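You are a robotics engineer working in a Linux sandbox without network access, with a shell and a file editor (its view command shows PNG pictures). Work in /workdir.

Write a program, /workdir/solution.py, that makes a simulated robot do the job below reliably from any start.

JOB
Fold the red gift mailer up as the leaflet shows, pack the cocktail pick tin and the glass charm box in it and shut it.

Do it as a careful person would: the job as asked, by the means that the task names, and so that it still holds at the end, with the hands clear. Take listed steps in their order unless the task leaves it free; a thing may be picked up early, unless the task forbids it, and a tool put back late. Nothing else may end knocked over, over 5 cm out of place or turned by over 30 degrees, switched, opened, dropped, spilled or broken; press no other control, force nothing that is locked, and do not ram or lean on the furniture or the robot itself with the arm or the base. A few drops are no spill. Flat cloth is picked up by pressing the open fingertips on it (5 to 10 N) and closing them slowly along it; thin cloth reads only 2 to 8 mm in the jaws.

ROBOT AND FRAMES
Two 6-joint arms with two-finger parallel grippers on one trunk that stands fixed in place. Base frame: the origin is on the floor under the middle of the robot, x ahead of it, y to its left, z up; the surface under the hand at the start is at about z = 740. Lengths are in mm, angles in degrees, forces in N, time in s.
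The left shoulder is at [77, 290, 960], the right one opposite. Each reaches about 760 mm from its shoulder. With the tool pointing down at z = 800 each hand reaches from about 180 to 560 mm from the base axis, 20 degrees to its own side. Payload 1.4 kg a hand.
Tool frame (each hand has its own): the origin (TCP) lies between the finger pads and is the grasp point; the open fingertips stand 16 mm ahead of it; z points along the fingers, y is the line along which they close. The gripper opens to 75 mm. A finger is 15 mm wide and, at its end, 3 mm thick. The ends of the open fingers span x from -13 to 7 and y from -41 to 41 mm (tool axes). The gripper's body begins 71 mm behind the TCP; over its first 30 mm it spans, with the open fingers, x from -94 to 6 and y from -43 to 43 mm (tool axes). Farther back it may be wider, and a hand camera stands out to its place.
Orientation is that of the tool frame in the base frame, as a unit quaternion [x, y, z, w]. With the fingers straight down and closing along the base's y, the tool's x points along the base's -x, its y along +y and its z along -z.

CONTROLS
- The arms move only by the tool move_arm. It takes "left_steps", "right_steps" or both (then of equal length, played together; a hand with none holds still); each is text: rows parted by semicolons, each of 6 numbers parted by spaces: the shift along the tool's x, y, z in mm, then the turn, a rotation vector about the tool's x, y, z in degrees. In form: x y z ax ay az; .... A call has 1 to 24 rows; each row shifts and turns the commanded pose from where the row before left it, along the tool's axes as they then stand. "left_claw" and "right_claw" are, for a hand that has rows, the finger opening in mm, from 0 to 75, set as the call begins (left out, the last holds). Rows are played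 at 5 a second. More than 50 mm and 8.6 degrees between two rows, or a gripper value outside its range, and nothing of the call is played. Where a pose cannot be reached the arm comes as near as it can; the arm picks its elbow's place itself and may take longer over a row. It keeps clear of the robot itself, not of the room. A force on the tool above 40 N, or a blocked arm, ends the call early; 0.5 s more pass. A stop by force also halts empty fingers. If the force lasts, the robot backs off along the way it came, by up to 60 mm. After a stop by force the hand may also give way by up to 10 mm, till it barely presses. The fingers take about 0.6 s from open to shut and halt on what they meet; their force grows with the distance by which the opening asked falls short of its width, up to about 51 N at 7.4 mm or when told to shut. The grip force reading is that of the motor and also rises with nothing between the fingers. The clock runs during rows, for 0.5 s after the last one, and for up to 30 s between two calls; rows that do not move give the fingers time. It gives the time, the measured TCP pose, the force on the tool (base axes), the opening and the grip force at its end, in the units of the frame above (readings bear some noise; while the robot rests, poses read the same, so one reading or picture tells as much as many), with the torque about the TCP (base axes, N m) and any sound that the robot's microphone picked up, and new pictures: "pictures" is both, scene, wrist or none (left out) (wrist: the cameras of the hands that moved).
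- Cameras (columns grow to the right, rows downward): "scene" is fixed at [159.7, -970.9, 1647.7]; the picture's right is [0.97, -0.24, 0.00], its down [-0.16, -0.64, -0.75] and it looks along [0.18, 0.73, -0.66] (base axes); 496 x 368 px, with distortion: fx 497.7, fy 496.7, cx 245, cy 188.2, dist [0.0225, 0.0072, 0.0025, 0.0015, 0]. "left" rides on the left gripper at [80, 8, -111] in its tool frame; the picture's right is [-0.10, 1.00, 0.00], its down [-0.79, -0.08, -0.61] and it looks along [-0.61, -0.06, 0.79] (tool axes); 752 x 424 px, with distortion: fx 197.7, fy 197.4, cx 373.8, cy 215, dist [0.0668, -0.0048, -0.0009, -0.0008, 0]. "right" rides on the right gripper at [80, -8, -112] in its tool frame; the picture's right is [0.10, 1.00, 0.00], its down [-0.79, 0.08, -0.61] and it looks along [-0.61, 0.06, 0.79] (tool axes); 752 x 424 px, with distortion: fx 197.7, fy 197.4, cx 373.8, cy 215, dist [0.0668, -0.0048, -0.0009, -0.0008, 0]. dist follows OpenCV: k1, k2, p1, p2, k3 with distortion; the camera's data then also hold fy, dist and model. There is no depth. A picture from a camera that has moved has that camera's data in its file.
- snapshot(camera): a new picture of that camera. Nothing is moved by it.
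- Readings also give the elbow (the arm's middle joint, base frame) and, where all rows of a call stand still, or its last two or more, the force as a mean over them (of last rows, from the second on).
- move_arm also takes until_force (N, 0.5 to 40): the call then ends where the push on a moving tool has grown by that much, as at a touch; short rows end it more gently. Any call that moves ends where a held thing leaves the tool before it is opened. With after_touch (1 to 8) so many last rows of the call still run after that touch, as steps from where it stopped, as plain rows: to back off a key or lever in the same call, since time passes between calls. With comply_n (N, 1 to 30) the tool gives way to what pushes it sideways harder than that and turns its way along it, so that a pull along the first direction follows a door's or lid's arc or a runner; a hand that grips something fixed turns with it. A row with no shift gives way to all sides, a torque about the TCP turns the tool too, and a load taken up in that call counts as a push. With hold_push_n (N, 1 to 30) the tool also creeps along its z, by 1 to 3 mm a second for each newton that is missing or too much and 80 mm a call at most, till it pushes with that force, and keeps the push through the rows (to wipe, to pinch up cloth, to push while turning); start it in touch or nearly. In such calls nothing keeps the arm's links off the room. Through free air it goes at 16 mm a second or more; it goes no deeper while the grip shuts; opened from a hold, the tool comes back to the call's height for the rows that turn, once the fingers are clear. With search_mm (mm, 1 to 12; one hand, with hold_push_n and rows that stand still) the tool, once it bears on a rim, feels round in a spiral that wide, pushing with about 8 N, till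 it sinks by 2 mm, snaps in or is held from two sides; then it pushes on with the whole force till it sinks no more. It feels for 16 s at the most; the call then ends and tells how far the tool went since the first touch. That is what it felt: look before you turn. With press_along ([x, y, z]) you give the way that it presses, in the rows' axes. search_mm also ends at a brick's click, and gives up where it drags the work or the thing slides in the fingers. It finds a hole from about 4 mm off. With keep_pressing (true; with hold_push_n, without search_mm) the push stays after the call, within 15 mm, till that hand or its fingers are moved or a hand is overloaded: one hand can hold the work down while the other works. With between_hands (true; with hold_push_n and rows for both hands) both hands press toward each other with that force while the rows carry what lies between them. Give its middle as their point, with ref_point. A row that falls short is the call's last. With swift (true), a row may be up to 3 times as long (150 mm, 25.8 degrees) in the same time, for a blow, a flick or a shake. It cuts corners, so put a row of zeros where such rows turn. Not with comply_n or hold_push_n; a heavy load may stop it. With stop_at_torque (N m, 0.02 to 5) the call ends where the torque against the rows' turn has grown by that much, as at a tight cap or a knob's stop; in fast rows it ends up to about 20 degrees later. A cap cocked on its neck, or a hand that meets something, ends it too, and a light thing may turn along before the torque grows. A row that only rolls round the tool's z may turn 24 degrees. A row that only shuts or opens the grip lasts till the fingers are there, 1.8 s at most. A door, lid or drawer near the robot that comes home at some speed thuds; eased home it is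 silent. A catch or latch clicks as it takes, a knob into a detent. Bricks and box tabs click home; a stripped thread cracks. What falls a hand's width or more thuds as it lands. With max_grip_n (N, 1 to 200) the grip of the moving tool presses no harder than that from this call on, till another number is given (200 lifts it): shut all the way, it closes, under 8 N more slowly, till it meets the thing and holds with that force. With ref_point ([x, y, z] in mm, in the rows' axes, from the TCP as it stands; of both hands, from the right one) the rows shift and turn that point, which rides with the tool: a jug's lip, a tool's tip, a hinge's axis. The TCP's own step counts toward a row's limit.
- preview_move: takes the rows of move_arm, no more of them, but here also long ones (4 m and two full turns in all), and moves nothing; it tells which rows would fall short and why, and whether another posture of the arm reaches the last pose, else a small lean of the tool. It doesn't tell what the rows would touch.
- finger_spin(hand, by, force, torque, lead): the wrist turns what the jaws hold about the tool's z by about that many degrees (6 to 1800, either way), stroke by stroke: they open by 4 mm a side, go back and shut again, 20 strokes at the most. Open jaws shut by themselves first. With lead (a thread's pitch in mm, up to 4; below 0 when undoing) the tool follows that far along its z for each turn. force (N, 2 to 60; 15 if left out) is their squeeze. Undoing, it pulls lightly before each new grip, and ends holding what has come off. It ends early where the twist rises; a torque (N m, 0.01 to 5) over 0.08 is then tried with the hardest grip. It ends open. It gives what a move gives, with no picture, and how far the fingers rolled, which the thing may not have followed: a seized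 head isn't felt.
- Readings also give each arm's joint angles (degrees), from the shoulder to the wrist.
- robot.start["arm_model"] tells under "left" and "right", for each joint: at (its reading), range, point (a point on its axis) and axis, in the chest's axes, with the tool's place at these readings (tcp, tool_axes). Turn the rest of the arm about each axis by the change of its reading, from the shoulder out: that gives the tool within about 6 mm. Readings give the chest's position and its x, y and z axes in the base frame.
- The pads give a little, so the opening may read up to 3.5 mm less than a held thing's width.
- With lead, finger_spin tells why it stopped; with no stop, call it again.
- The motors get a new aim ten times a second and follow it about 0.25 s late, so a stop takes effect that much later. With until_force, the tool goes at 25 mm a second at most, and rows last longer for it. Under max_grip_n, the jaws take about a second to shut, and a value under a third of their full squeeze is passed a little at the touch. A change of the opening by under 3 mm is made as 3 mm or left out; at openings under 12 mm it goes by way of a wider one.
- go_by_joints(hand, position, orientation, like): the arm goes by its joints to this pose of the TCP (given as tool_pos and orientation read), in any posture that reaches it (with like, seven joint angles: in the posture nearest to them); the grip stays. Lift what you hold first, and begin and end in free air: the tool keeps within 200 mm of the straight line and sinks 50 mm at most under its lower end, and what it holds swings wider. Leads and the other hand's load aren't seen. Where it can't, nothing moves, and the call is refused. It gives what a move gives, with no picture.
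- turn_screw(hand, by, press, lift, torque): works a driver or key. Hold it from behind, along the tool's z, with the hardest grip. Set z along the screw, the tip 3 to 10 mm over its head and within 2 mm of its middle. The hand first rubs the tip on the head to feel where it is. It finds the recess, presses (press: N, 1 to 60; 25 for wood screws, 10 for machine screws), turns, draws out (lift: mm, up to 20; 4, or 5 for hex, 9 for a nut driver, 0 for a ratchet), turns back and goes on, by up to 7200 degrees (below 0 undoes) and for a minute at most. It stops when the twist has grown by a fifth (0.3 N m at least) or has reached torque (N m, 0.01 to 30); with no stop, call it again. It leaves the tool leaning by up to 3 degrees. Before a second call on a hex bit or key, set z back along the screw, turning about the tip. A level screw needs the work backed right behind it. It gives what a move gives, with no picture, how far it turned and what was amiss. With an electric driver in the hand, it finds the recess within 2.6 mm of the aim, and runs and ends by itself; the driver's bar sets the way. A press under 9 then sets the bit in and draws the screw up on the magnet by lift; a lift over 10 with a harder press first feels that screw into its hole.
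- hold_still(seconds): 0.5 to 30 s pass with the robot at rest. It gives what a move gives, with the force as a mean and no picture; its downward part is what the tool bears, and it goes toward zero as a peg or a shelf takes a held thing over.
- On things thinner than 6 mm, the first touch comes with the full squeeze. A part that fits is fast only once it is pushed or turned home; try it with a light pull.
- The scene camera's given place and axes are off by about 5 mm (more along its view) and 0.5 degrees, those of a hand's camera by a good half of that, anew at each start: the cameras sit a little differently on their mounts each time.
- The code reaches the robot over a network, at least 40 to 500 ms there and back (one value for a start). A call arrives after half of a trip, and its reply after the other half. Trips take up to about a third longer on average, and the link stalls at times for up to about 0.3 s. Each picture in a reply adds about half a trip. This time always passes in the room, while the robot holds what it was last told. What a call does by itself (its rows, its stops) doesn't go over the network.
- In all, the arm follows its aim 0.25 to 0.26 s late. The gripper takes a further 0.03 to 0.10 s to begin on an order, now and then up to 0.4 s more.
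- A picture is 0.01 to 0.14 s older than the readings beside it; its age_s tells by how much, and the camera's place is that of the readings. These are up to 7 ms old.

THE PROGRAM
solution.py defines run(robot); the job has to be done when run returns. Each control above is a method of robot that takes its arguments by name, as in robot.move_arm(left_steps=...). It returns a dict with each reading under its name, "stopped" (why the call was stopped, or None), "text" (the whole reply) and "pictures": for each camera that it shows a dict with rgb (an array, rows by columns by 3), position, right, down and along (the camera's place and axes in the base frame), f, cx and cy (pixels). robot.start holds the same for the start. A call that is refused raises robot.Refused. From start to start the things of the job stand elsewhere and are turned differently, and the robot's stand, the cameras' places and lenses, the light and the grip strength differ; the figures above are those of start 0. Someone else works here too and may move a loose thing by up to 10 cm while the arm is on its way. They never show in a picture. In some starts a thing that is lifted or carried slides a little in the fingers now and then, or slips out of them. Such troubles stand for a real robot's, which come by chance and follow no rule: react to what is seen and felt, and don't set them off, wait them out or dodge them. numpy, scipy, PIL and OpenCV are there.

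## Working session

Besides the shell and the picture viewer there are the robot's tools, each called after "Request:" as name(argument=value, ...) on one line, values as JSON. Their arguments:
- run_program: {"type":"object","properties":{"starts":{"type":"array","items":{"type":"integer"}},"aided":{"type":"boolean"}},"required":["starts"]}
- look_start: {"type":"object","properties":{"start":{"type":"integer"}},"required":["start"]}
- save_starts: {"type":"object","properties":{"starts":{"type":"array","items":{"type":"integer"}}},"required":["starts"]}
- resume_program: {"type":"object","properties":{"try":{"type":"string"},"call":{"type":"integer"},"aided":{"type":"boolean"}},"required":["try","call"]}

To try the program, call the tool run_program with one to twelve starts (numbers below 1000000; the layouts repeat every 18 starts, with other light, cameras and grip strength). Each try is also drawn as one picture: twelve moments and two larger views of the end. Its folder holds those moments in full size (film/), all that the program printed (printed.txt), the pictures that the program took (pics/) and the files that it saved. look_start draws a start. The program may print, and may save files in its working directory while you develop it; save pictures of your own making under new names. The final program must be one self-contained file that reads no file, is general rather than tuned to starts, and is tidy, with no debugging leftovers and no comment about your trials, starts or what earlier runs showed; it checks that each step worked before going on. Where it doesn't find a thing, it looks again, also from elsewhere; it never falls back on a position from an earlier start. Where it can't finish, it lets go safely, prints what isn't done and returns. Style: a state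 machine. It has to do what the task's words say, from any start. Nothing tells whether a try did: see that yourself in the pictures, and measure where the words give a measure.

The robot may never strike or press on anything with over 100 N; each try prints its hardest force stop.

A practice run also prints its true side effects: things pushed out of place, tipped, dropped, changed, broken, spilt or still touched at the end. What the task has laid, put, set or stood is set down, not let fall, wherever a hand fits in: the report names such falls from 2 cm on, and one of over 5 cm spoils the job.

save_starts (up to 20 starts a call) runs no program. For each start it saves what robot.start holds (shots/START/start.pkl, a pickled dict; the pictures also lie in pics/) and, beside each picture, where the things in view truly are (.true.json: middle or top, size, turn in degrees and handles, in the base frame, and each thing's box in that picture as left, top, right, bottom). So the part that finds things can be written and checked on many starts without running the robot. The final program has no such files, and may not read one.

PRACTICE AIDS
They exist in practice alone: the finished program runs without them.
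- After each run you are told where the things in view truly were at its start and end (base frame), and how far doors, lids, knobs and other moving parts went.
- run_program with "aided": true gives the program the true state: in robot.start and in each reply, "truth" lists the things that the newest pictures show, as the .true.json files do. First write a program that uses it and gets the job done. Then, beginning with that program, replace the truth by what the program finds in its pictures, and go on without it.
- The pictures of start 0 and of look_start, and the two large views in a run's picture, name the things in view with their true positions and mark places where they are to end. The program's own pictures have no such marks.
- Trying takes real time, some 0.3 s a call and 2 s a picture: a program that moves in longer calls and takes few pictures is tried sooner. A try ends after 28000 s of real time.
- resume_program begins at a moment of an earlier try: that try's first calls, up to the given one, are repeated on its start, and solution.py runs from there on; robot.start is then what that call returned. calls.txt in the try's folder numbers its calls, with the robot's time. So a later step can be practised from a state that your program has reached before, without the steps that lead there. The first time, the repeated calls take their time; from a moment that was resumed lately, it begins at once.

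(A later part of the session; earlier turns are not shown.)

```bash
cd /workdir && cat src/e_hands.py | head -380
```

```text
# ----------------------------------------------------------- the hand work

LID_HINGE = vec(0, 57, 64.25)


def front_point(u, angle, height):
    """A point of the front wall, which stands at angle."""
    cos, sin = cos_sin(angle)
    return vec(u, -56.5 - height * cos, THICK / 2 + height * sin)


def ear_point(side, end, wall, angle, radius, height, behind):
    """A point just behind an ear of the front (end -1) or back (end 1) wall, and the way that it folds."""
    (wall_cos, wall_sin), (cos, sin) = cos_sin(wall), cos_sin(angle)
    up, inside = vec(0, end * wall_cos, wall_sin), vec(0, -end * wall_sin, wall_cos)
    radial, onward = side * U * cos + inside * sin, inside * cos - side * U * sin
    return vec(side * 90, end * 56.5, THICK / 2) + height * up + radius * radial - behind * onward, onward


def lid_point(lid, along, u=0.0, above=0.0):
    cos, sin = cos_sin(lid)
    return LID_HINGE + vec(u, above * cos - along * sin, above * sin + along * cos)


def flap_point(lid, flap, along, u=0.0, above=0.0):
    return lid_point(lid, 109.5) + lid_point(lid + flap, along, u, above) - LID_HINGE


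class Hands(Rig):
    """The folds, one method each. They begin and end with the hands in free air."""

    def stand_by(self, shift=0.0):
        """Takes both hands out to the sides and takes pictures from there."""
        x, y = np.clip(self.mailer.place[0] - 30, 290, 370), 0.6 * self.mailer.place[1]
        self.go({side: self.fixed(x + shift / 2, y - side * (245 + shift), 150 + abs(shift),
                                  tool(90 * side, 35 - max(0, shift) / 3, 180 + side * 20)) for side in SIDES},
                claws=both(75), rest=2, grip=200, pictures="both")
        for side, arm in self.arms.items():
            if norm(self.tip(side) - self.aimed(side).at) > 12:
                arm.trim, arm.command = np.zeros(6), arm.pose
                arm.restart()

    def withdraw(self):
        """Lets go of the card and draws both hands out of the mailer."""
        self.relax(*SIDES)
        self.go({side: Step(self.tip(side), self.axes(side)) for side in SIDES}, exact=False)
        self.put_load_back()
        self.play(both([np.zeros(6)] * 3), {side: min(75, arm.opening + 20) for side, arm in self.arms.items()}, 200)
        ways = {}
        for side in SIDES:
            axes = self.axes(side)
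            u, v, z = self.tip(side) - 40 * axes[:, 2]
            ways[side] = [Step((u, v, z), axes), Step((u, v, max(z, 95)), axes),
                          Step((side * max(side * u, 200), v, max(z, 120)), axes)]
        self.go(ways, stride=20, exact=False)

    def pin(self, side, u, v, axes, force):
        """Holds the card down on the table with the fingertips; returns the waypoint that does so."""
        self.settle({side: Step((u, v, 14), axes)}, within=2)
        self.go({side: Step((u, v, 4), axes, -3 * Z)}, stride=6)
        self.go({side: Step(self.tip(side), axes, -force * Z)})
        return Step(self.tip(side), axes, -force * Z)

    def pinch(self, sides, what, grip):
        """Shuts the fingers on a sheet of card."""
        self.claw(sides, 0, grip, rows=6)
        if not all(1 < self.arms[side].opening < 8 for side in sides):
            raise Trouble(f"the fingers missed {what}")

    def swing(self, side, centre, radius, angles, axes, push, start=V, squeeze=0.0, most=9.0, finger=0.0, give=0.5):
        """Carries a fingertip round a crease, pushing the harder the more it lags. Returns the last push."""
        stretch = 0.0
        for angle in angles:
            cos, sin = cos_sin(angle)
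            radial, onward = start * cos + Z * sin, Z * cos - start * sin
            self.go({side: Step(centre + (radius + stretch) * radial, axes, push * onward - squeeze * radial, finger)},
                    stride=12)
            reached = self.tip(side, finger) - centre
            push = np.clip(push - 0.7 * (onward @ self.stiffness(side) @ onward) * (reached @ onward), -2, most)
            stretch = np.clip(give * (reached @ radial - radius), -12, 12)
        return push

    def slide(self, sides, goal, down, squeeze=0.0):
        """Takes the mailer to goal with the hands that are on it; a single hand has to turn with it."""
        spots, axes = {side: self.tip(side) for side in sides}, {side: self.axes(side) for side in sides}
        start, way = self.mailer.place, goal - self.mailer.place
        count = int(max(norm(way[:2]) / 25, abs(way[2]) / 7)) + 1
        for index in range(1, count + 6):
            self.mailer.place = start + way * min(1, index / count)
            if len(sides) > 1:
                axes = {side: self.axes(side) for side in sides}
            lag = {side: (spots[side] - self.tip(side)) * (1, 1, 0) for side in sides}
            if index > count and max(map(norm, lag.values())) < 4:
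                break
            forces = {side: down * (0.4 * lag[side] / max(4, norm(lag[side])) - Z) - side * squeeze * U
                      for side in sides}
            self.track({side: Step(spots[side], axes[side], forces[side]) for side in sides},
                       gain=0.8, level=True, stride=12)
        self.relax(*sides)

    def drag_spot(self, side, goal):
        """Where and how a hand presses on the blank. Tilting it toward the robot keeps the press from fading."""
        def in_base(spot, place):
            return vec(*place[:2], TABLE) + rotation(place[2] * Z) @ spot

        spots = [vec(side * 140, -35, 0), vec(side * 140, 10, 0), vec(side * 140, 40, 0), vec(side * 118, 85, 0)]
        spots = spots[:1 if self.mailer.angle["back"] > 12 else 4]
        places = self.mailer.place, goal
        spot = min(spots, key=lambda spot: max(abs(in_base(spot, place)[0] - 370) for place in places))
        for tilt in (14, 7, 0) if self.mailer.angle["back"] < 50 else (5,):
            axes = blade(180, tilt, 22 - tilt / 2, -side * 90)
            if min(self.arms[side].margin(in_base(spot + 28 * Z, place), axes) for place in places) > 12:
                break
        return spot, self.mailer.frame()[1].T @ axes

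    def drag(self, goal):
        """Slides the blank by pressing on its flat side panels."""
        spots, axes = {}, {}
        for side in SIDES:
            spots[side], axes[side] = self.drag_spot(side, goal)
        self.go({side: [Step(spots[side] + (side * 45, -10, 70), axes[side]), Step(spots[side] + 28 * Z, axes[side])]
                 for side in SIDES}, claws=both(0))
        self.go({side: Step(spots[side] + 5 * Z, axes[side], -2 * Z) for side in SIDES}, stride=8)
        self.go({side: Step(self.tip(side), axes[side], -9 * Z) for side in SIDES})
        self.slide(SIDES, goal, 9)
        self.go({side: [Step(self.tip(side) + rise, self.axes(side)) for rise in (0, 25 * Z, (side * 60, -10, 90))]
                 for side in SIDES})

    def tow(self, goal):
        """Slides the mailer by its front wall."""
        side = LEFT if self.mailer.place[1] > 0 else RIGHT
        self.pinch_front_wall(side, 30)
        self.slide([side], goal, 4)
        self.release_front_wall(side)

    def tour(self, side):
        """Sights the flat blank with one hand's camera from postures like those of the work."""
        for at, axes in (((side * 60, 125, 100), tool(90, 10, 270 + side * 20)),
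                         ((side * 20, 145, 70), tool(90 + side * 80, 25, 270 + side * 80)),
                         ((side * 10, 105, 80), tool(90 - side * 40, 15, 270 - side * 30)),
                         ((side * 60, 85, 60), tool(90, 30, 270))):
            self.go({side: Step(at, axes)}, rest=1, pictures="wrist")
            self.sight(side)
        self.go({side: Step((side * 230, 40, 140), tool(inward(side), 20, 270 + side * 20))})

    def flick_up_lid(self):
        """Catches the left wing's far edge on a finger pad, flicks it up, then lifts the lid from below."""
        holder, pusher, toward = blade(90, 0, 35, 0), blade(289, 10, 20, 199), heading(289)
        finger, edge = finger_toward(pusher, -toward, 60), vec(-100, 213, 0)

        def at_edge(gap, height, force=NO_FORCE):
            return Step(edge - gap * toward + height * Z, pusher, force, finger)

        self.go({RIGHT: [Step((80, 15, 90), holder), Step((-10, 15, 35), holder)],
                 LEFT: [Step((-170, 150, 110), pusher), at_edge(13, 40)]}, claws={RIGHT: 50, LEFT: 60})
        self.pin(RIGHT, -10, 15, holder, 26)
        if self.mailer.angle["back"] + self.mailer.angle["lid"] / 2 < 6:
            self.settle({LEFT: at_edge(13, 8.5)})
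            self.go({LEFT: at_edge(13, 3.5, -6 * Z)}, stride=3, rest=1)
            level = self.tip(LEFT, finger)[2]
            self.go({LEFT: [at_edge(10, level, -3 * Z), at_edge(3, level, 2 * toward - 3 * Z)]
                     + [at_edge(0, level, force * toward - 3 * Z) for force in np.arange(2, 6.1, 0.7)]}, stride=1.5)
            self.go({LEFT: at_edge(0, level, 6 * toward - Z)})
            centre = edge + toward * ((self.tip(LEFT, finger) - edge) @ toward) + vec(0, -156.5, level)
            arc = []
            for angle in range(5, 56, 5):
                cos, sin = cos_sin(angle)
                squeeze, push = np.interp(angle, (35, 60), (6, 3)), np.interp(angle, (0, 25), (1.5, 3))
                arc.append(Step(centre + 156.5 * vec(0, cos, sin), pusher,
                                push * vec(0, -sin, cos) + squeeze * vec(toward[0], -cos, -sin), finger))
            self.go({LEFT: arc}, stride=14)
            self.go({LEFT: [Step(at, pusher, finger=finger)
                            for at in (self.tip(LEFT, finger) + (0, 20, 10), (-150, 205, 125), (-112, 232, 45))]})
        self.go({LEFT: Step((-106, 228, 9), pusher, finger=finger)}, stride=20)
        centre = vec(-104, 56.5, -10)
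        self.swing(LEFT, centre, 156, (8, 14, 20, 26, 32, 40, 48, 56, 64, 72, 80), pusher, 1.5,
                   squeeze=1.5, finger=finger)
        self.go({LEFT: [Step(centre + 152 * vec(0, *cos_sin(angle)), pusher, finger=finger)
                        for angle in (70, 56, 42, 28)]}, stride=12)
        self.go({LEFT: [Step(at, pusher, finger=finger) for at in ((-125, 210, 110), (-200, 150, 125))]})
        self.lift([RIGHT], 30)
        self.go({RIGHT: Step((140, 0, 100), holder)})

    def crease_back_wall(self, depth):
        """Bends the back wall far past upright, to depth, so that it springs back to about upright."""
        holder, pusher, wall = blade(0, 0, 35, 180), tool(180, 45, -20), self.mailer.angle["back"]
        centre = vec(94, 62, -18)
        behind = centre + vec(2, 0, 0) + 156 * vec(0, *cos_sin(wall + 3))
        self.go({LEFT: Step((-198, 10, 35), holder),
                 RIGHT: [Step(at, pusher) for at in ((200, 60, 100), behind + (80, 10, 5), behind + (0, 14, -6))]},
                claws={LEFT: 50, RIGHT: 0})
        self.pin(LEFT, -198, 10, holder, 20)
        push = 0.5
        for angle in np.arange(90, wall + 9, -13)[::-1]:
            push = self.swing(RIGHT, centre, 154, [angle], pusher, push, squeeze=np.interp(angle, (50, 80), (2, 0)))
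        push = self.swing(RIGHT, vec(94, 60, 0), 136, (102, 114, 125), pusher, push)
        for u, radius in ((80, 120), (65, 100), (55, 80)):
            push = self.swing(RIGHT, vec(u, 60, 2), radius, [125], pusher, 1.15 * push, squeeze=1)
        self.swing(RIGHT, vec(55, 58, 4), 76, (132, 139, depth), pusher, push, most=3)
        cos, sin = cos_sin(depth - 2)
        self.go({RIGHT: Step(vec(55, 58, 4) + 76 * vec(0, cos, sin), pusher, 6 * vec(0, -sin, cos))}, stride=5)
        self.wait(25)
        self.go({RIGHT: [Step(at, pusher) for at in ((55, 14, 66), (70, 45, 85), (80, 85, 85), (190, 85, 130))]},
                stride=20)
        self.lift([LEFT], 60)

    def rock_back(self):
        """Pushes the standing lid back until the front of the blank rises from the table."""
        rocker, pincher = blade(90, 33, 15, 180), blade(90, 30, 15, 0)
        near = min(40, self.mailer.point("lid", 0, 220)[1] - 22)
        self.go({LEFT: [Step((-120, -30, 140), rocker), Step((-40, near, 165), rocker)],
                 RIGHT: [Step((130, -100, 120), pincher), Step((42, -125, 135), pincher)]},
                claws={LEFT: 0, RIGHT: 60})
        self.go({LEFT: [Step((-40, v, z), rocker) for v, z in ((62, 163), (100, 146), (122, 130), (143, 104))]},
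                stride=7, rest=1, pictures="both")

    def raise_front_wall(self):
        """Pinches the raised front wall and stands it up while the blank sinks back onto the table."""
        rocker, pincher = self.axes(LEFT), self.axes(RIGHT)
        grasp = self.mailer.point("front", 42, -92.5) + 20 * tool(90, 30, 0)[:, 2]
        self.go({RIGHT: Step(grasp - 55 * tool(90, 30, 0)[:, 2], pincher)})
        self.settle({RIGHT: Step(grasp, pincher)}, stride=12)
        self.claw([RIGHT], 26)
        self.go({LEFT: [Step(at, rocker) for at in ((-45, 100, 150), (-70, 45, 170), (-170, -10, 160))]}, stride=12)
        self.mailer.angle["base"] = 0
        self.claw([RIGHT], 0, grip=30, rows=6)
        for tilt, height, force in ((20, 14, 3), (8, 4, 6), (-3, 0, 9), (15, 0, 5), (32, 0, 2)):
            self.go({RIGHT: Step(front_point(42, 90 - tilt, 19) + (height - 1) * Z, blade(90, tilt, 15, 0),
                                 -force * Z)}, stride=5, twist=4)
        self.claw([RIGHT], 44)
        self.go({RIGHT: [Step(at, self.axes(RIGHT)) for at in ((55, -105, 75), (150, -90, 120))]}, stride=15)

    def crease_front_wall(self):
        """Bends the front wall far past upright, so that it springs back to about upright."""
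        holder, pusher, wall = blade(90, 4, 28, 180), blade(90, 28, 27, 0), min(self.mailer.angle["front"], 85)
        finger, centre = finger_toward(pusher, -V, 44), vec(36, -56.5, 2)

        def around(angle, radius=50, force=NO_FORCE):
            return Step(centre + radius * vec(0, *cos_sin(180 - angle)), pusher, force, finger)

        outside = around(wall - 20)
        self.go({LEFT: [Step((-110, 10, 110), holder), Step((-30, 28, 40), holder)],
                 RIGHT: Step(outside.at - 60 * pusher[:, 2], pusher, finger=finger)}, claws={LEFT: 0, RIGHT: 44})
        self.go({RIGHT: outside}, stride=10)
        pin, push = self.pin(LEFT, -30, 32, holder, 22), 2.0
        for angle in (60, 80, 100, 115, 128, 138):
            if angle > wall:
                self.go({LEFT: Step(pin.at, holder, pin.force - 0.3 * push * cos_sin(angle)[1] * V)})
                push = self.swing(RIGHT, centre, 50, [angle], pusher, push, -V, 1.5, 8, finger)
        self.go({RIGHT: around(140, force=vec(0, 5.4, -7.2))}, stride=5)
        self.wait(24)
        self.go({RIGHT: [around(angle, 52) for angle in (125, 100, 75, 62)]}, stride=10)
        self.go({RIGHT: [Step(at, pusher, finger=finger) for at in ((66, -115, 100), (160, -100, 125))]})
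        self.lift([LEFT], 25)
        self.go({LEFT: [Step(at, holder) for at in ((-70, 10, 100), (-160, -10, 120))]})

    def fold_back_ear(self, side):
        """Pushes a back ear in from behind with the shut fingers, while the other hand pins the base."""
        holder, poker = blade(90, 11, 30, outward(-side)), tool(inward(side), 45, 270)

        def ear(angle, radius=44, height=14, behind=6, wall=80):
            return ear_point(side, 1, wall, angle, radius, height, behind)

        def paddle(angle):
            return blade(90, np.interp(angle, (30, 110), (16, 21)), np.interp(angle, (30, 110), (42, 28)),
                         outward(side))

        self.go({-side: [Step((-side * 150, -4, 110), holder), Step((-side * 55, 1, 60), holder)],
                 side: [Step((side * 205, 75, 70), poker), Step(ear(-20, 52, 16)[0], poker)]}, claws=both(0))
        self.pin(-side, -side * 40, 6, holder, 22)
        self.settle({side: Step(ear(-14)[0], poker)}, within=2)
        self.go({side: [Step(at, poker, 1.5 * onward) for at, onward in map(ear, (10, 30, 48, 64))]}, stride=8)
        self.go({side: [Step((side * u, v, z), axes) for u, v, z, axes in (
            (150, 42, 18, poker), (185, 40, 25, poker), (185, 40, 25, paddle(0)), (155, 52, 16, paddle(0)),
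            (137, 51, 16, paddle(0)))]}, stride=20)
        for angle in (40, 65, 90, 115, 135, 148):
            at, onward = ear(angle, 40, 16, wall=80 if angle < 100 else 74)
            self.go({side: Step(at, paddle(angle), 1.5 * onward)}, stride=8)
        self.wait(6)
        self.go({side: [Step(ear(angle, 42, 18)[0], paddle(angle)) for angle in (125, 100, 75)]
                 + [Step((side * 150, 10, 60), paddle(75)), Step((side * 200, -10, 110), paddle(75))]}, stride=12)
        self.lift([-side], 90)

    def fold_front_ear(self, side):
        """Pinches a front ear from above and turns it in, while the other hand pins the far side panel."""
        holder, wall = blade(90, 5, 25, outward(-side)), self.mailer.angle["front"]

        def grasp(angle, height=36, turn=None):
            axes = rotation((90 - wall) * U) @ tool(0, 0, -90 - side * (90 - (angle if turn is None else turn)))
            return Step(ear_point(side, -1, wall, angle, 33, height, 0)[0], axes)

        start = max(5, self.mailer.angle["front ear", side])
        aside = Step((side * 165, -30, 105), grasp(110).axes)
        self.go({-side: [Step((-side * 200, -5, 100), holder), Step((-side * 175, -5, 40), holder)],
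                 side: [aside, grasp(start, 78, max(30, start))]}, claws={-side: 40, side: 36})
        self.pin(-side, -side * 160, -5, holder, 18)
        self.settle({side: grasp(start, 64, max(30, start))}, within=2)
        self.go({side: grasp(start, turn=max(30, start))}, stride=8)
        self.go({side: grasp(max(30, start))}, claws={side: 0}, stride=4, rest=3, grip=15)
        self.go({side: [grasp(angle) for angle in range(40, 151, 10) if angle > start]}, stride=8)
        self.wait(4)
        if self.arms[side].opening < 1:
            raise Trouble("the fingers missed the ear")
        self.go({side: [grasp(angle) for angle in np.linspace(150, 88, 7)]}, stride=8)
        self.claw([side], 24)
        self.go({side: [grasp(88, 78), aside]}, stride=12)
        self.lift([-side], 90)

    def pinch_front_wall(self, side, u=57):
        """Takes the front wall between the fingers; returns where."""
        wall = self.mailer.angle["front"]
        axes = blade(90, 90 - wall, 24, outward(side))
        self.go({side: [Step((side * 150, -55, 125), axes), Step(front_point(side * (u + 22), wall, 100), axes)]},
                claws={side: 36})
        self.settle({side: Step(front_point(side * (u + 12), wall, 72), axes)}, within=2)
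        self.go({side: Step(front_point(side * u, wall, 36), axes)}, stride=9)
        self.pinch([side], "the front wall", 30)
        return self.tip(side)

    def hold_by_front_wall(self, side, grasp):
        """Stands the pinched front wall upright and presses the mailer down by it."""
        axes = blade(90, 0, 24, outward(side))
        self.go({side: Step((grasp[0], -56.5, grasp[2]), axes, -3 * Z)}, stride=6)
        self.go({side: Step((grasp[0], -56.5, self.tip(side)[2]), axes, -16 * Z)})

    def release_front_wall(self, side):
        at, axes = self.tip(side), self.axes(side)
        self.go({side: Step(at, axes)})
        self.claw([side], 24)
        self.go({side: [Step(at + (side * 15, 0, 45), axes), Step((side * 150, -55, 125), axes)]}, stride=15)

    def push_back_wall(self, side, angles):
        """Sweeps a fingertip round the back wall's crease, at the height of a wing."""
        axes = tool(inward(side), 45, 270 + 70 * side)

        def around(u, angle):
            return Step(vec(side * u, 60, 0) + 136 * vec(0, *cos_sin(angle)), axes)

        self.go({side: [Step((side * 215, 0, 125), axes), around(195, angles[0]), around(102, angles[0])]},
                claws={side: 0})
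        self.go({side: [around(102, angle) for angle in angles[1:]]}, stride=10)
        self.go({side: [around(195, angles[-1]), Step((side * 225, 0, 130), axes)]}, stride=20)

    def outer_wall_step(self, side, angle, opening, radius=None, push=1.2):
        """The back of the inner finger against the underside of a side panel that stands at angle."""
        cos, sin = cos_sin(angle)
        axes = blade(inward(side), np.interp(angle, (30, 90), (45, 30)), np.interp(angle, (30, 80), (10, 24)), 270)
        radial, onward = vec(side * cos, 0, sin), vec(-side * sin, 0, cos)
        at = vec(side * 93.3, np.interp(angle, (0, 50), (-22, 0)), THICK / 2) - 3 * onward
        return Step(at + (radius or np.interp(angle, (15, 90), (114, 104))) * radial, axes, push * onward,
                    finger_toward(axes, -side * U, opening))

    def reach_under_side(self, side):
        """Raises the mailer's front by its wall and puts a fingertip under a side panel."""
        grasp, axes = self.pinch_front_wall(-side), blade(inward(side), 45, 10, 270)
        self.go({side: [Step((side * 215, -20, 110), blade(inward(side), 30, 10, 270)),
                        Step((side * 245, -25, 30), axes)]}, claws={side: 0})
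        self.go({-side: Step(grasp + (0, 9, 38), blade(90, -4, 24, outward(-side)))}, stride=8)
        self.settle({side: Step((side * 240, -25, 10), axes)}, within=2)
        self.go({side: Step((side * 210, -25, 8), axes)}, stride=8)
        self.go({-side: Step((grasp[0], -56.5, grasp[2]), blade(90, 0, 24, outward(-side)), -3 * Z),
                 side: Step((side * 207, -22, 16), axes)}, stride=6)
        self.hold_by_front_wall(-side, grasp)

    def crease_outer_wall(self, side):
        """Bends a side panel up so far that it springs back to a slope with room for a finger below."""
        self.go({side: [self.outer_wall_step(side, angle, 0) for angle in (15, 30, 45, 60)]}, stride=12)
        self.go({side: [self.outer_wall_step(side, angle, 0, radius, 0)
                        for angle, radius in ((45, 110), (30, 112), (17, 116), (17, 160))]
                 + [Step((side * 255, -25, 110), self.outer_wall_step(side, 30, 0).axes)]}, stride=15)
        self.release_front_wall(-side)

    def roll_inner_wall(self, side):
        """Stands the outer wall up and rolls the inner one over the ears, down into the box."""
        slope = self.mailer.angle["outer", side]
        under = max(9, slope - 10)
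        self.go({side: [Step((side * 255, -25, 110), self.outer_wall_step(side, 30, 0).axes),
                        self.outer_wall_step(side, under, 0, 160, 0)]}, claws={side: 0})
        self.go({side: self.outer_wall_step(side, under, 0, 110, 0)}, stride=12)
        for angle, opening in ((30, 0), (50, 20), (70, 44), (90, 66)):
```

```bash
cd /workdir && sed -n 381,710p src/e_hands.py
```

```text
            if angle > slope:
                self.go({side: self.outer_wall_step(side, angle, opening)}, claws={side: opening}, stride=12)
        for angle, radius, tilt, opening in ((110, 39, 30, 66), (130, 38, 28, 66), (150, 40, 25, 66),
                                             (170, 44, 22, 68), (190, 48, 19, 66), (205, 51, 15, 58),
                                             (220, 52, 10, 49), (235, 52, 5, 39), (248, 51, 0, 30)):
            cos, sin = cos_sin(angle)
            axes, onward = blade(inward(side), tilt, 24, 270), vec(-side * sin, 0, cos)
            at = vec(side * (np.interp(angle, (90, 200), (92, 87.5)) + radius * cos), 0, 66 + radius * sin) - 3 * onward
            self.track({side: Step(at, axes, 2 * (onward if angle < 180 else cos * Z),
                                   finger_toward(axes, -side * U, opening))},
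                       claws={side: opening}, stride=6, rest=1)
        self.relax(side)

    def roll_curled_wall(self, side):
        """Rolls a side wall that has sprung open again: one finger stands it up, the other presses its curl down."""
        def outer_finger(at, tilt, opening, force=NO_FORCE):
            axes = blade(inward(side), tilt, 24, 270)
            return Step(at, axes, force, finger_toward(axes, side * U, opening))

        def behind(angle, out=0.0, push=0.0):
            cos, sin = cos_sin(angle)
            onward = vec(-side * sin, 0, cos)
            return outer_finger(vec(side * (93.3 + out), 0, THICK / 2) + 50 * vec(side * cos, 0, sin) - 2 * onward,
                                np.interp(angle, (20, 50, 70, 90), (52, 50, 36, 24)), 70, push * onward)

        under = max(16, self.mailer.angle["outer", side] - 12)
        self.go({side: [Step((side * 255, -15, 120), behind(under).axes), behind(under, 70)]}, claws={side: 70})
        self.go({side: [behind(under)] + [behind(angle, 0, 1.5) for angle in range(30, 91, 15) if angle > under]},
                stride=8)
        for height, tilt, opening in ((46, 16, 54), (36, 10, 47), (27, 5, 39), (22, 0, 30)):
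            self.track({side: outer_finger((side * 97, 0, height), tilt, opening, -Z)},
                       claws={side: opening}, stride=5, rest=1)
        self.relax(side)

    def seat_inner_wall(self, side):
        """Pinches a rolled wall. Rocking the hand slides the inner wall up over the base, then down into the slots."""
        def pinch(tilt, down=0.0, u=89, height=23):
            return Step((side * u, 0, height), blade(inward(side), tilt, 24, 270), -down * Z)

        arm, clicks = self.arms[side], self.clicks
        self.go({side: pinch(3, u=85, height=21)}, claws={side: 20}, stride=3, rest=3, grip=200)
        self.go({side: pinch(5, -1)}, claws={side: 0}, stride=3, rest=3)
        for tilt in (9, 14):
            if arm.opening > 16:
                self.go({side: pinch(tilt, -3)}, twist=3, rest=2)
        for tilt, down in ((0, 0), (-6, 10), (-8, 16)):
            if self.clicks < clicks + 2 and arm.opening < 18:
                self.go({side: pinch(tilt, down)}, twist=3, rest=3)
        self.go({side: Step(self.tip(side), self.axes(side))})
        self.claw([side], 34 if arm.opening < 14 else 60)
        self.go({side: [Step(at, pinch(0).axes) for at in ((side * 90, -20, 80), (side * 170, -30, 115))]}, stride=12)

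    def press_rim(self, side):
        """Presses a rolled side wall down until its tabs click into the base."""
        axes, clicks = blade(90, 12, 5, outward(side)), self.clicks
        self.go({side: Step((side * 95, -8, 98), axes)}, claws={side: 0})
        self.settle({side: Step((side * 87, -8, 76), axes)})
        self.go({side: Step((side * 87, -8, 66), axes, -3 * Z)}, stride=5)
        for force in (8, 14, 22):
            if self.clicks > clicks + 1 or self.tip(side)[2] < 60:
                break
            self.go({side: Step(self.tip(side), axes, -force * Z)}, rest=2)
        self.lift([side], 40)
        self.go({side: Step((side * 190, -20, 125), axes)})

    def grasp_of(self, item):
        """The nearer hand, and its lean and heading that suit the arm best for taking an item across its width."""
        side, tip = LEFT if item.place[1] > 0 else RIGHT, vec(*item.place[:2], TABLE)

        def comfort(option):
            margins = [self.arms[side].margin(tip + height * Z, blade(0, 0, *option)) for height in (5, 75)]
            return min(*margins, 25) - abs(option[0]) / 2 + 5 * heading(option[1]) @ heading(-side * 110)

        return side, *max(itertools.product((0, 15, -15, 28, -28), item.place[2] + vec(0, 180)), key=comfort)

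    def pick(self, item):
        """Takes an item after close looks at it. Returns the hand, its lean and its height over the item's foot."""
        def over(height):
            return self.fixed(*item.place[:2], height, blade(0, 0, lean, camera))

        def stays_put(height, within):
            believed = item.place.copy()
            self.go({side: over(height)}, claws={side: 75}, rest=2, grip=200, pictures="wrist")
            if not find_item(item, [self.views()[side]], 130):
                raise Trouble(f"the {item.name} is not where it was")
            DEV.item(self, item)  #D
            return norm((item.place - believed)[:2]) < within

        for _ in range(5):
            side, lean, camera = self.grasp_of(item)
            if stays_put(85, 20):
                camera += (item.place[2] - camera + 90) % 180 - 90
                if stays_put(40, 14):
                    break
                self.lift([side], 40)
        else:
            raise Trouble(f"the {item.name} does not stay in one place")
        camera += (item.place[2] - camera + 90) % 180 - 90
        self.settle({side: over(32)})
        self.go({side: over(6)}, stride=8)
        if self.tip(side)[2] > 12:
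            raise Trouble(f"a finger came down on the {item.name}")
        self.settle({side: over(6)})
        self.claw([side], 0, grip=12, rows=7)
        if not self.holds(side, item):
            raise Trouble(f"the fingers missed the {item.name}")
        height = self.tip(side)[2]
        self.load = side, item, (*item.place[:2], height, blade(0, 0, lean, camera))
        return side, lean, height

    def holds(self, side, item):
        return abs(self.arms[side].opening - item.size[1] + 1) < 5

    def carry(self, side, item, way, **options):
        self.go({side: way}, retries=0, **options)
        if not self.holds(side, item):
            raise Trouble(f"the {item.name} slipped out of the fingers")

    def set_down(self, side, item, at, axes):
        """Lowers a held item until it rests and opens the fingers."""
        self.settle({side: Step(at + 12 * Z, axes)}, stride=15, retries=0)
        self.carry(side, item, Step(at, axes, -2 * Z), stride=4, rest=2)
        self.go({side: Step(self.tip(side), axes)})
        self.claw([side], min(75, item.size[1] + 10))
        self.load = None

    def put_load_back(self):
        """Sets an item that is still in the fingers down where it was taken from."""
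        if self.load and self.holds(*self.load[:2]):
            side, item, origin = self.load
            spot, now = self.fixed(*origin), self.tip(side)
            height = 100 if abs(now[0]) < 200 else now[2] + 12
            self.carry(side, item, [Step((*now[:2], height), self.axes(side)), Step((*spot.at[:2], height), spot.axes)],
                       stride=20)
            self.set_down(side, item, spot.at, spot.axes)
        self.load = None

    def park(self, item):
        """Moves an item out of the way, close over the table."""
        side, lean, height = self.pick(item)
        outline, y = np.vstack(self.mailer.outlines(Z)), -side * 350
        while np.linalg.norm(outline[:, :2] - (400, y), axis=1).min() < 75:
            y -= side * 20
        spot = self.fixed(400, y, height, blade(0, 0, lean, -side * 90))
        self.carry(side, item, [Step(self.tip(side) + 14 * Z, self.axes(side)), Step(spot.at + 14 * Z, spot.axes)],
                   stride=20)
        item.place = vec(400, y, 90)
        self.set_down(side, item, spot.at, spot.axes)
        self.lift([side], 80)

    def stow(self, item, v, floor):
        """Lays an item in the box; the hand tilts a little to keep clear of the lid."""
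        side, lean, height = self.pick(item)
        axes = blade(90, 12, lean, outward(side))
        self.carry(side, item, [Step(self.tip(side) + 22 * Z, self.axes(side)), Step((side * 210, -10, 34), axes)],
                   stride=25)
        self.carry(side, item, [Step(at, axes) for at in ((side * 185, -10, 98), (0, v - 16, 98), (0, v - 8, 60))],
                   stride=25)
        self.set_down(side, item, vec(0, v, floor + height + item.size[1] / 10), axes)
        self.go({side: [Step((0, v - 16, 100), axes), Step((side * 170, -20, 125), axes)]}, stride=20)

    def crack_flap(self):
        """Pinches the upright tuck flap and works its crease."""
        lid = self.mailer.lid_slope()

        def grasp(flap, along=26, force=NO_FORCE):
            return Step(flap_point(lid, flap, along, along + 14), blade(90, lid + flap, 45, 0), force)

        aside = Step((180, 20, 210), grasp(5).axes)
        self.go({RIGHT: [aside, Step(grasp(0, 75).at, aside.axes)]}, claws={RIGHT: 44})
        self.settle({RIGHT: grasp(0)}, within=2, stride=15)
        self.pinch([RIGHT], "the flap", 25)
        self.go({RIGHT: [grasp(flap, force=vec(0, 1.2 * (flap > 15), -5)) for flap in np.linspace(10, 52, 5)]
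                 + [grasp(flap, force=-5 * Z) for flap in np.linspace(42, 2, 4)] + [grasp(2)]}, stride=8)
        self.claw([RIGHT], 44)
        self.go({RIGHT: [Step(grasp(7, 70).at, grasp(2).axes), aside]}, stride=20)

    def tuck_wings(self):
        """Folds both wings in, lowers the lid by them till they enter the box, and pushes it on by the flap."""
        start = self.mailer.lid_slope()

        def grasp(side, wing, lid, back=0.0, out=0.0, force=NO_FORCE):
            turn = rotation(lid * U) @ rotation(-side * wing * Z)
            axes = turn @ blade(0, 0, 36 - lid / 8, outward(side))
            at = lid_point(lid, 70, side * 82.3) + 38 * side * turn[:, 0] - back * axes[:, 2]
            return Step(at + out * vec(side, 0, 1 / 3), axes, force)

        bent = {side: self.mailer.angle["wing", side] for side in SIDES}
        self.go({side: [Step((side * 230, -10, 180), grasp(side, bent[side], start).axes),
                        grasp(side, bent[side], start, 50)] for side in SIDES}, claws=both(36))
        self.go({side: grasp(side, bent[side], start) for side in SIDES}, stride=10)
        self.pinch(SIDES, "a wing", 25)
        self.go({side: [grasp(side, wing, start, force=-3 * Z) for wing in np.linspace(bent[side], 89, 10)[1:]]
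                 + [grasp(side, 89, lid, force=-5 * Z) for lid in np.linspace(start, 44, 10)[1:]]
                 for side in SIDES}, stride=8)
        pusher, top = self.on_flap(44).axes, self.on_flap(44, -11).at
        self.go({RIGHT: grasp(RIGHT, 89, 44)})
        self.claw([RIGHT], 20)
        self.go({RIGHT: [grasp(RIGHT, 89, 44, 28), grasp(RIGHT, 89, 44, 28, 30),
                         Step((150, -20, 110), blade(90, 55, 10, -20)), Step((140, -30, 190), blade(90, 20, 20, 0)),
                         Step(top + (50, 0, 40), pusher)]}, stride=25)
        self.go({RIGHT: [Step(top + 25 * Z, pusher), Step(top + 2 * Z, pusher)]}, claws={RIGHT: 0}, stride=12)
        self.go({LEFT: grasp(LEFT, 89, 44)})
        self.claw([LEFT], 20)
        self.go({LEFT: [grasp(LEFT, 89, 44, 26), grasp(LEFT, 89, 44, 26, 30),
                        Step((-150, -15, 110), blade(90, 55, 10, 200)), Step((-190, 20, 135), blade(90, -8, 30, 180))]},
                stride=25)
        self.lower_lid(46)

    def on_flap(self, lid, spring=0.0, force=NO_FORCE):
        """The shut fingers on the tuck flap; the steeper it hangs, the nearer to its crease."""
        flap = self.mailer.angle["flap"]
        along = np.interp(flap, (20, 45), (24, -10))
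        at = flap_point(lid, flap + spring, along, 12, 3) if along > 0 else lid_point(lid, 109.5 + along, 12, 3)
        return Step(at, blade(90, 15, 22, 0), force)

    def lower_lid(self, start, approach=False):
        """Pushes the lid down so far that the wings hold it half shut."""
        top = self.on_flap(start)
        if approach:
            self.go({RIGHT: [Step(top.at + offset, top.axes) for offset in ((150, -20, 40), (0, 0, 40), (0, 0, 8))]},
                    claws={RIGHT: 0}, stride=20)
        self.go({RIGHT: [self.on_flap(start, 0, -1.5 * Z)]
                 + [self.on_flap(lid, 0, -1.5 * Z) for lid in np.arange(76, start, -6)[::-1]]}, stride=8)
        axes = self.axes(RIGHT)
        self.go({RIGHT: [self.on_flap(lid, -2) for lid in (66, 56, 46)]
                 + [Step((40, -105, 180), axes), Step((170, -70, 175), axes)]}, stride=12)

    def backstop(self, force=NO_FORCE):
        """The left hand's shut fingers behind the back wall, bearing a force that the right hand puts on the box."""
        return Step((5, 62, 51), blade(90, -19, 52, 180), -force[1] * V)

    def box_shift(self):
        """How far the backstop has given way."""
        return np.clip(self.tip(LEFT)[1] - 60, -6, 15) * V

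    def backstop_way(self):
        """The left hand's way from the side to just behind the back wall."""
        return [Step((-170, 60, 135), blade(90, 0, 40, 180)), Step((-40, 80, 92), blade(90, -7, 48, 180)),
                Step((5, 72, 56), self.backstop().axes)]

    def curl_flap(self):
        """Pushes the flap's edge toward the lid's hinge, which bends the flap and raises a lid that lies too low."""
        lid, bent = self.mailer.lid_slope(), self.mailer.angle["flap"]

        def at_edge(flap, ahead=0.0, force=NO_FORCE, now=None, tilt=None):
            now = now or np.interp(flap, (bent, max(80, bent + 25)), (lid, 50))
            shape = tilt or flap
            axes = blade(90, np.interp(shape, (35, 96), (-2, 14)), np.interp(shape, (35, 96), (42, 36)), 0)
            return Step(flap_point(now, flap, 54, -8) + (0, ahead - 8, -16), axes, force)

        first = at_edge(bent, -14)
        self.go({LEFT: self.backstop_way(), RIGHT: [Step(first.at + (130, 0, 30), first.axes), first]},
                claws=both(0), stride=20)
        self.go({LEFT: self.backstop(), RIGHT: at_edge(bent)}, stride=4, rest=1)
        for flap, strength in ((32, 3), (46, 5), (60, 5), (76, 4), (94, 3.5)):
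            if flap > min(bent + 5, 80):
                force = strength * unit(LID_HINGE - flap_point(lid, flap, 54))
                self.track({LEFT: self.backstop(force), RIGHT: at_edge(flap, max(0, flap - 35) / 10, force)}, 3,
                           stride=5)
        self.relax(*SIDES)
        self.go({LEFT: self.backstop(), RIGHT: [at_edge(80, now=50), at_edge(60, now=49, tilt=70),
                                                at_edge(45, -15, now=48, tilt=70)]}, stride=10)
        self.go({LEFT: self.backstop_way()[::-1], RIGHT: Step((150, -85, 140), self.axes(RIGHT))}, stride=20)

    def tuck_flap(self):
        """Takes flap and lid between the fingers, squeezes the flap under and lowers it in behind the front wall."""
        start, bent = min(self.mailer.lid_slope(), 56), self.mailer.angle["flap"]

        def front_finger(at, tilt=27, opening=62, force=NO_FORCE):
            axes = blade(90, tilt, 32, 0)
            return Step(at, axes, force, finger_toward(axes, -V, opening))

        def squeeze(lid, flap, tilt, opening, strength, down=0.0):
            at = flap_point(lid, flap, np.interp(lid, (56, 69), (44, 40)), 0, 1.5)
            force = strength * unit(LID_HINGE - at) - down * Z
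            step = front_finger(at + self.box_shift(), tilt, opening, force)
            self.track({LEFT: self.backstop(0.7 * force), RIGHT: step}, 5, claws={RIGHT: opening},
                       stride=5, twist=4, rest=1)
            return step.at[1] - self.tip(RIGHT, step.finger)[1]

        over = flap_point(start, bent, 44, 0, 10)
        self.go({LEFT: self.backstop_way(), RIGHT: [front_finger(over + offset) for offset in ((130, 0, 45), 25 * Z)]},
                claws={LEFT: 0, RIGHT: 62}, stride=20)
        self.settle({LEFT: self.backstop(), RIGHT: front_finger(over)}, within=2, stride=6, rest=1)
        for flap, opening in ((62, 62), (80, 62), (97, 62), (110, 55), (119, 48)):
            for _ in range(3 if flap > bent + 6 else 0):
                if squeeze(start + flap / 40 - 1, flap, 27, opening, min(4.2, (flap - bent) / 10)) < 4:
                    break
        for lid, tilt, strength, down in ((53, 29, 4.2, 0.5), (58, 32, 4, 1.5), (63, 35, 3.6, 2.5), (69, 36, 3, 3.3)):
            if lid > start + 3:
                squeeze(lid, 119, tilt, 43, strength, down)
        for lid, tilt, opening in ((72, 25, 46), (75, 14, 52), (78, 9, 62), (81, 10, 75)):
            step = self.on_lid(lid, 4.5, self.box_shift(), tilt, opening)
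            self.track({LEFT: self.backstop(V), RIGHT: Step(step.at, step.axes, step.force + 1.5 * V, step.finger)},
                       claws={RIGHT: opening}, stride=5, twist=4, rest=1)
        self.relax(*SIDES)
        self.go({LEFT: self.backstop_way()[::-1]}, stride=20)
        return self.push_lid_home(82)

    def on_lid(self, lid, down=0.0, offset=NO_FORCE, tilt=10, opening=75):
        """The right hand's rear fingertip on the lid."""
        axes = blade(90, tilt, np.interp(opening, (42, 75), (32, 25)), 0)
        return Step(lid_point(lid, 74, 2, 1) + offset, axes, -down * Z, finger_toward(axes, V, opening))

    def push_lid_home(self, first, approach=False):
        """Presses the lid shut. Tells whether it was felt to come home."""
        way = [self.on_lid(first, 0, offset) for offset in ((120, 0, 55), (0, 0, 30))] if approach else []
        way += [self.on_lid(lid, 5) for lid in np.linspace(first, 88, 3)]
        self.go({RIGHT: way}, stride=10 if approach else 6, rest=1)
        for force, height in ((10, 82), (18, 74)):
            if 60 < self.tip(RIGHT, way[-1].finger)[2] < height:
                self.go({RIGHT: Step(self.tip(RIGHT), way[-1].axes, -force * Z)}, rest=2)
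        home = self.tip(RIGHT, way[-1].finger)[2] < 69
        self.lift([RIGHT], 70)
        return home

    def shove(self, goal):
        """Slides the box between the shut fingers of both hands."""
        axes = {side: blade(inward(side), 35, 10, 270) for side in SIDES}
        self.go({side: [Step((side * u, -12, z), axes[side]) for u, z in ((190, 90), (120, 32))] for side in SIDES},
                claws=both(0))
        self.go({side: Step((side * 96, -12, 30), axes[side], -side * 5 * U) for side in SIDES}, stride=6, rest=1)
        self.slide(SIDES, goal, 1, 5)
        self.go({side: [Step((side * u, -12, z), axes[side]) for u, z in ((120, 32), (190, 90))] for side in SIDES})
```

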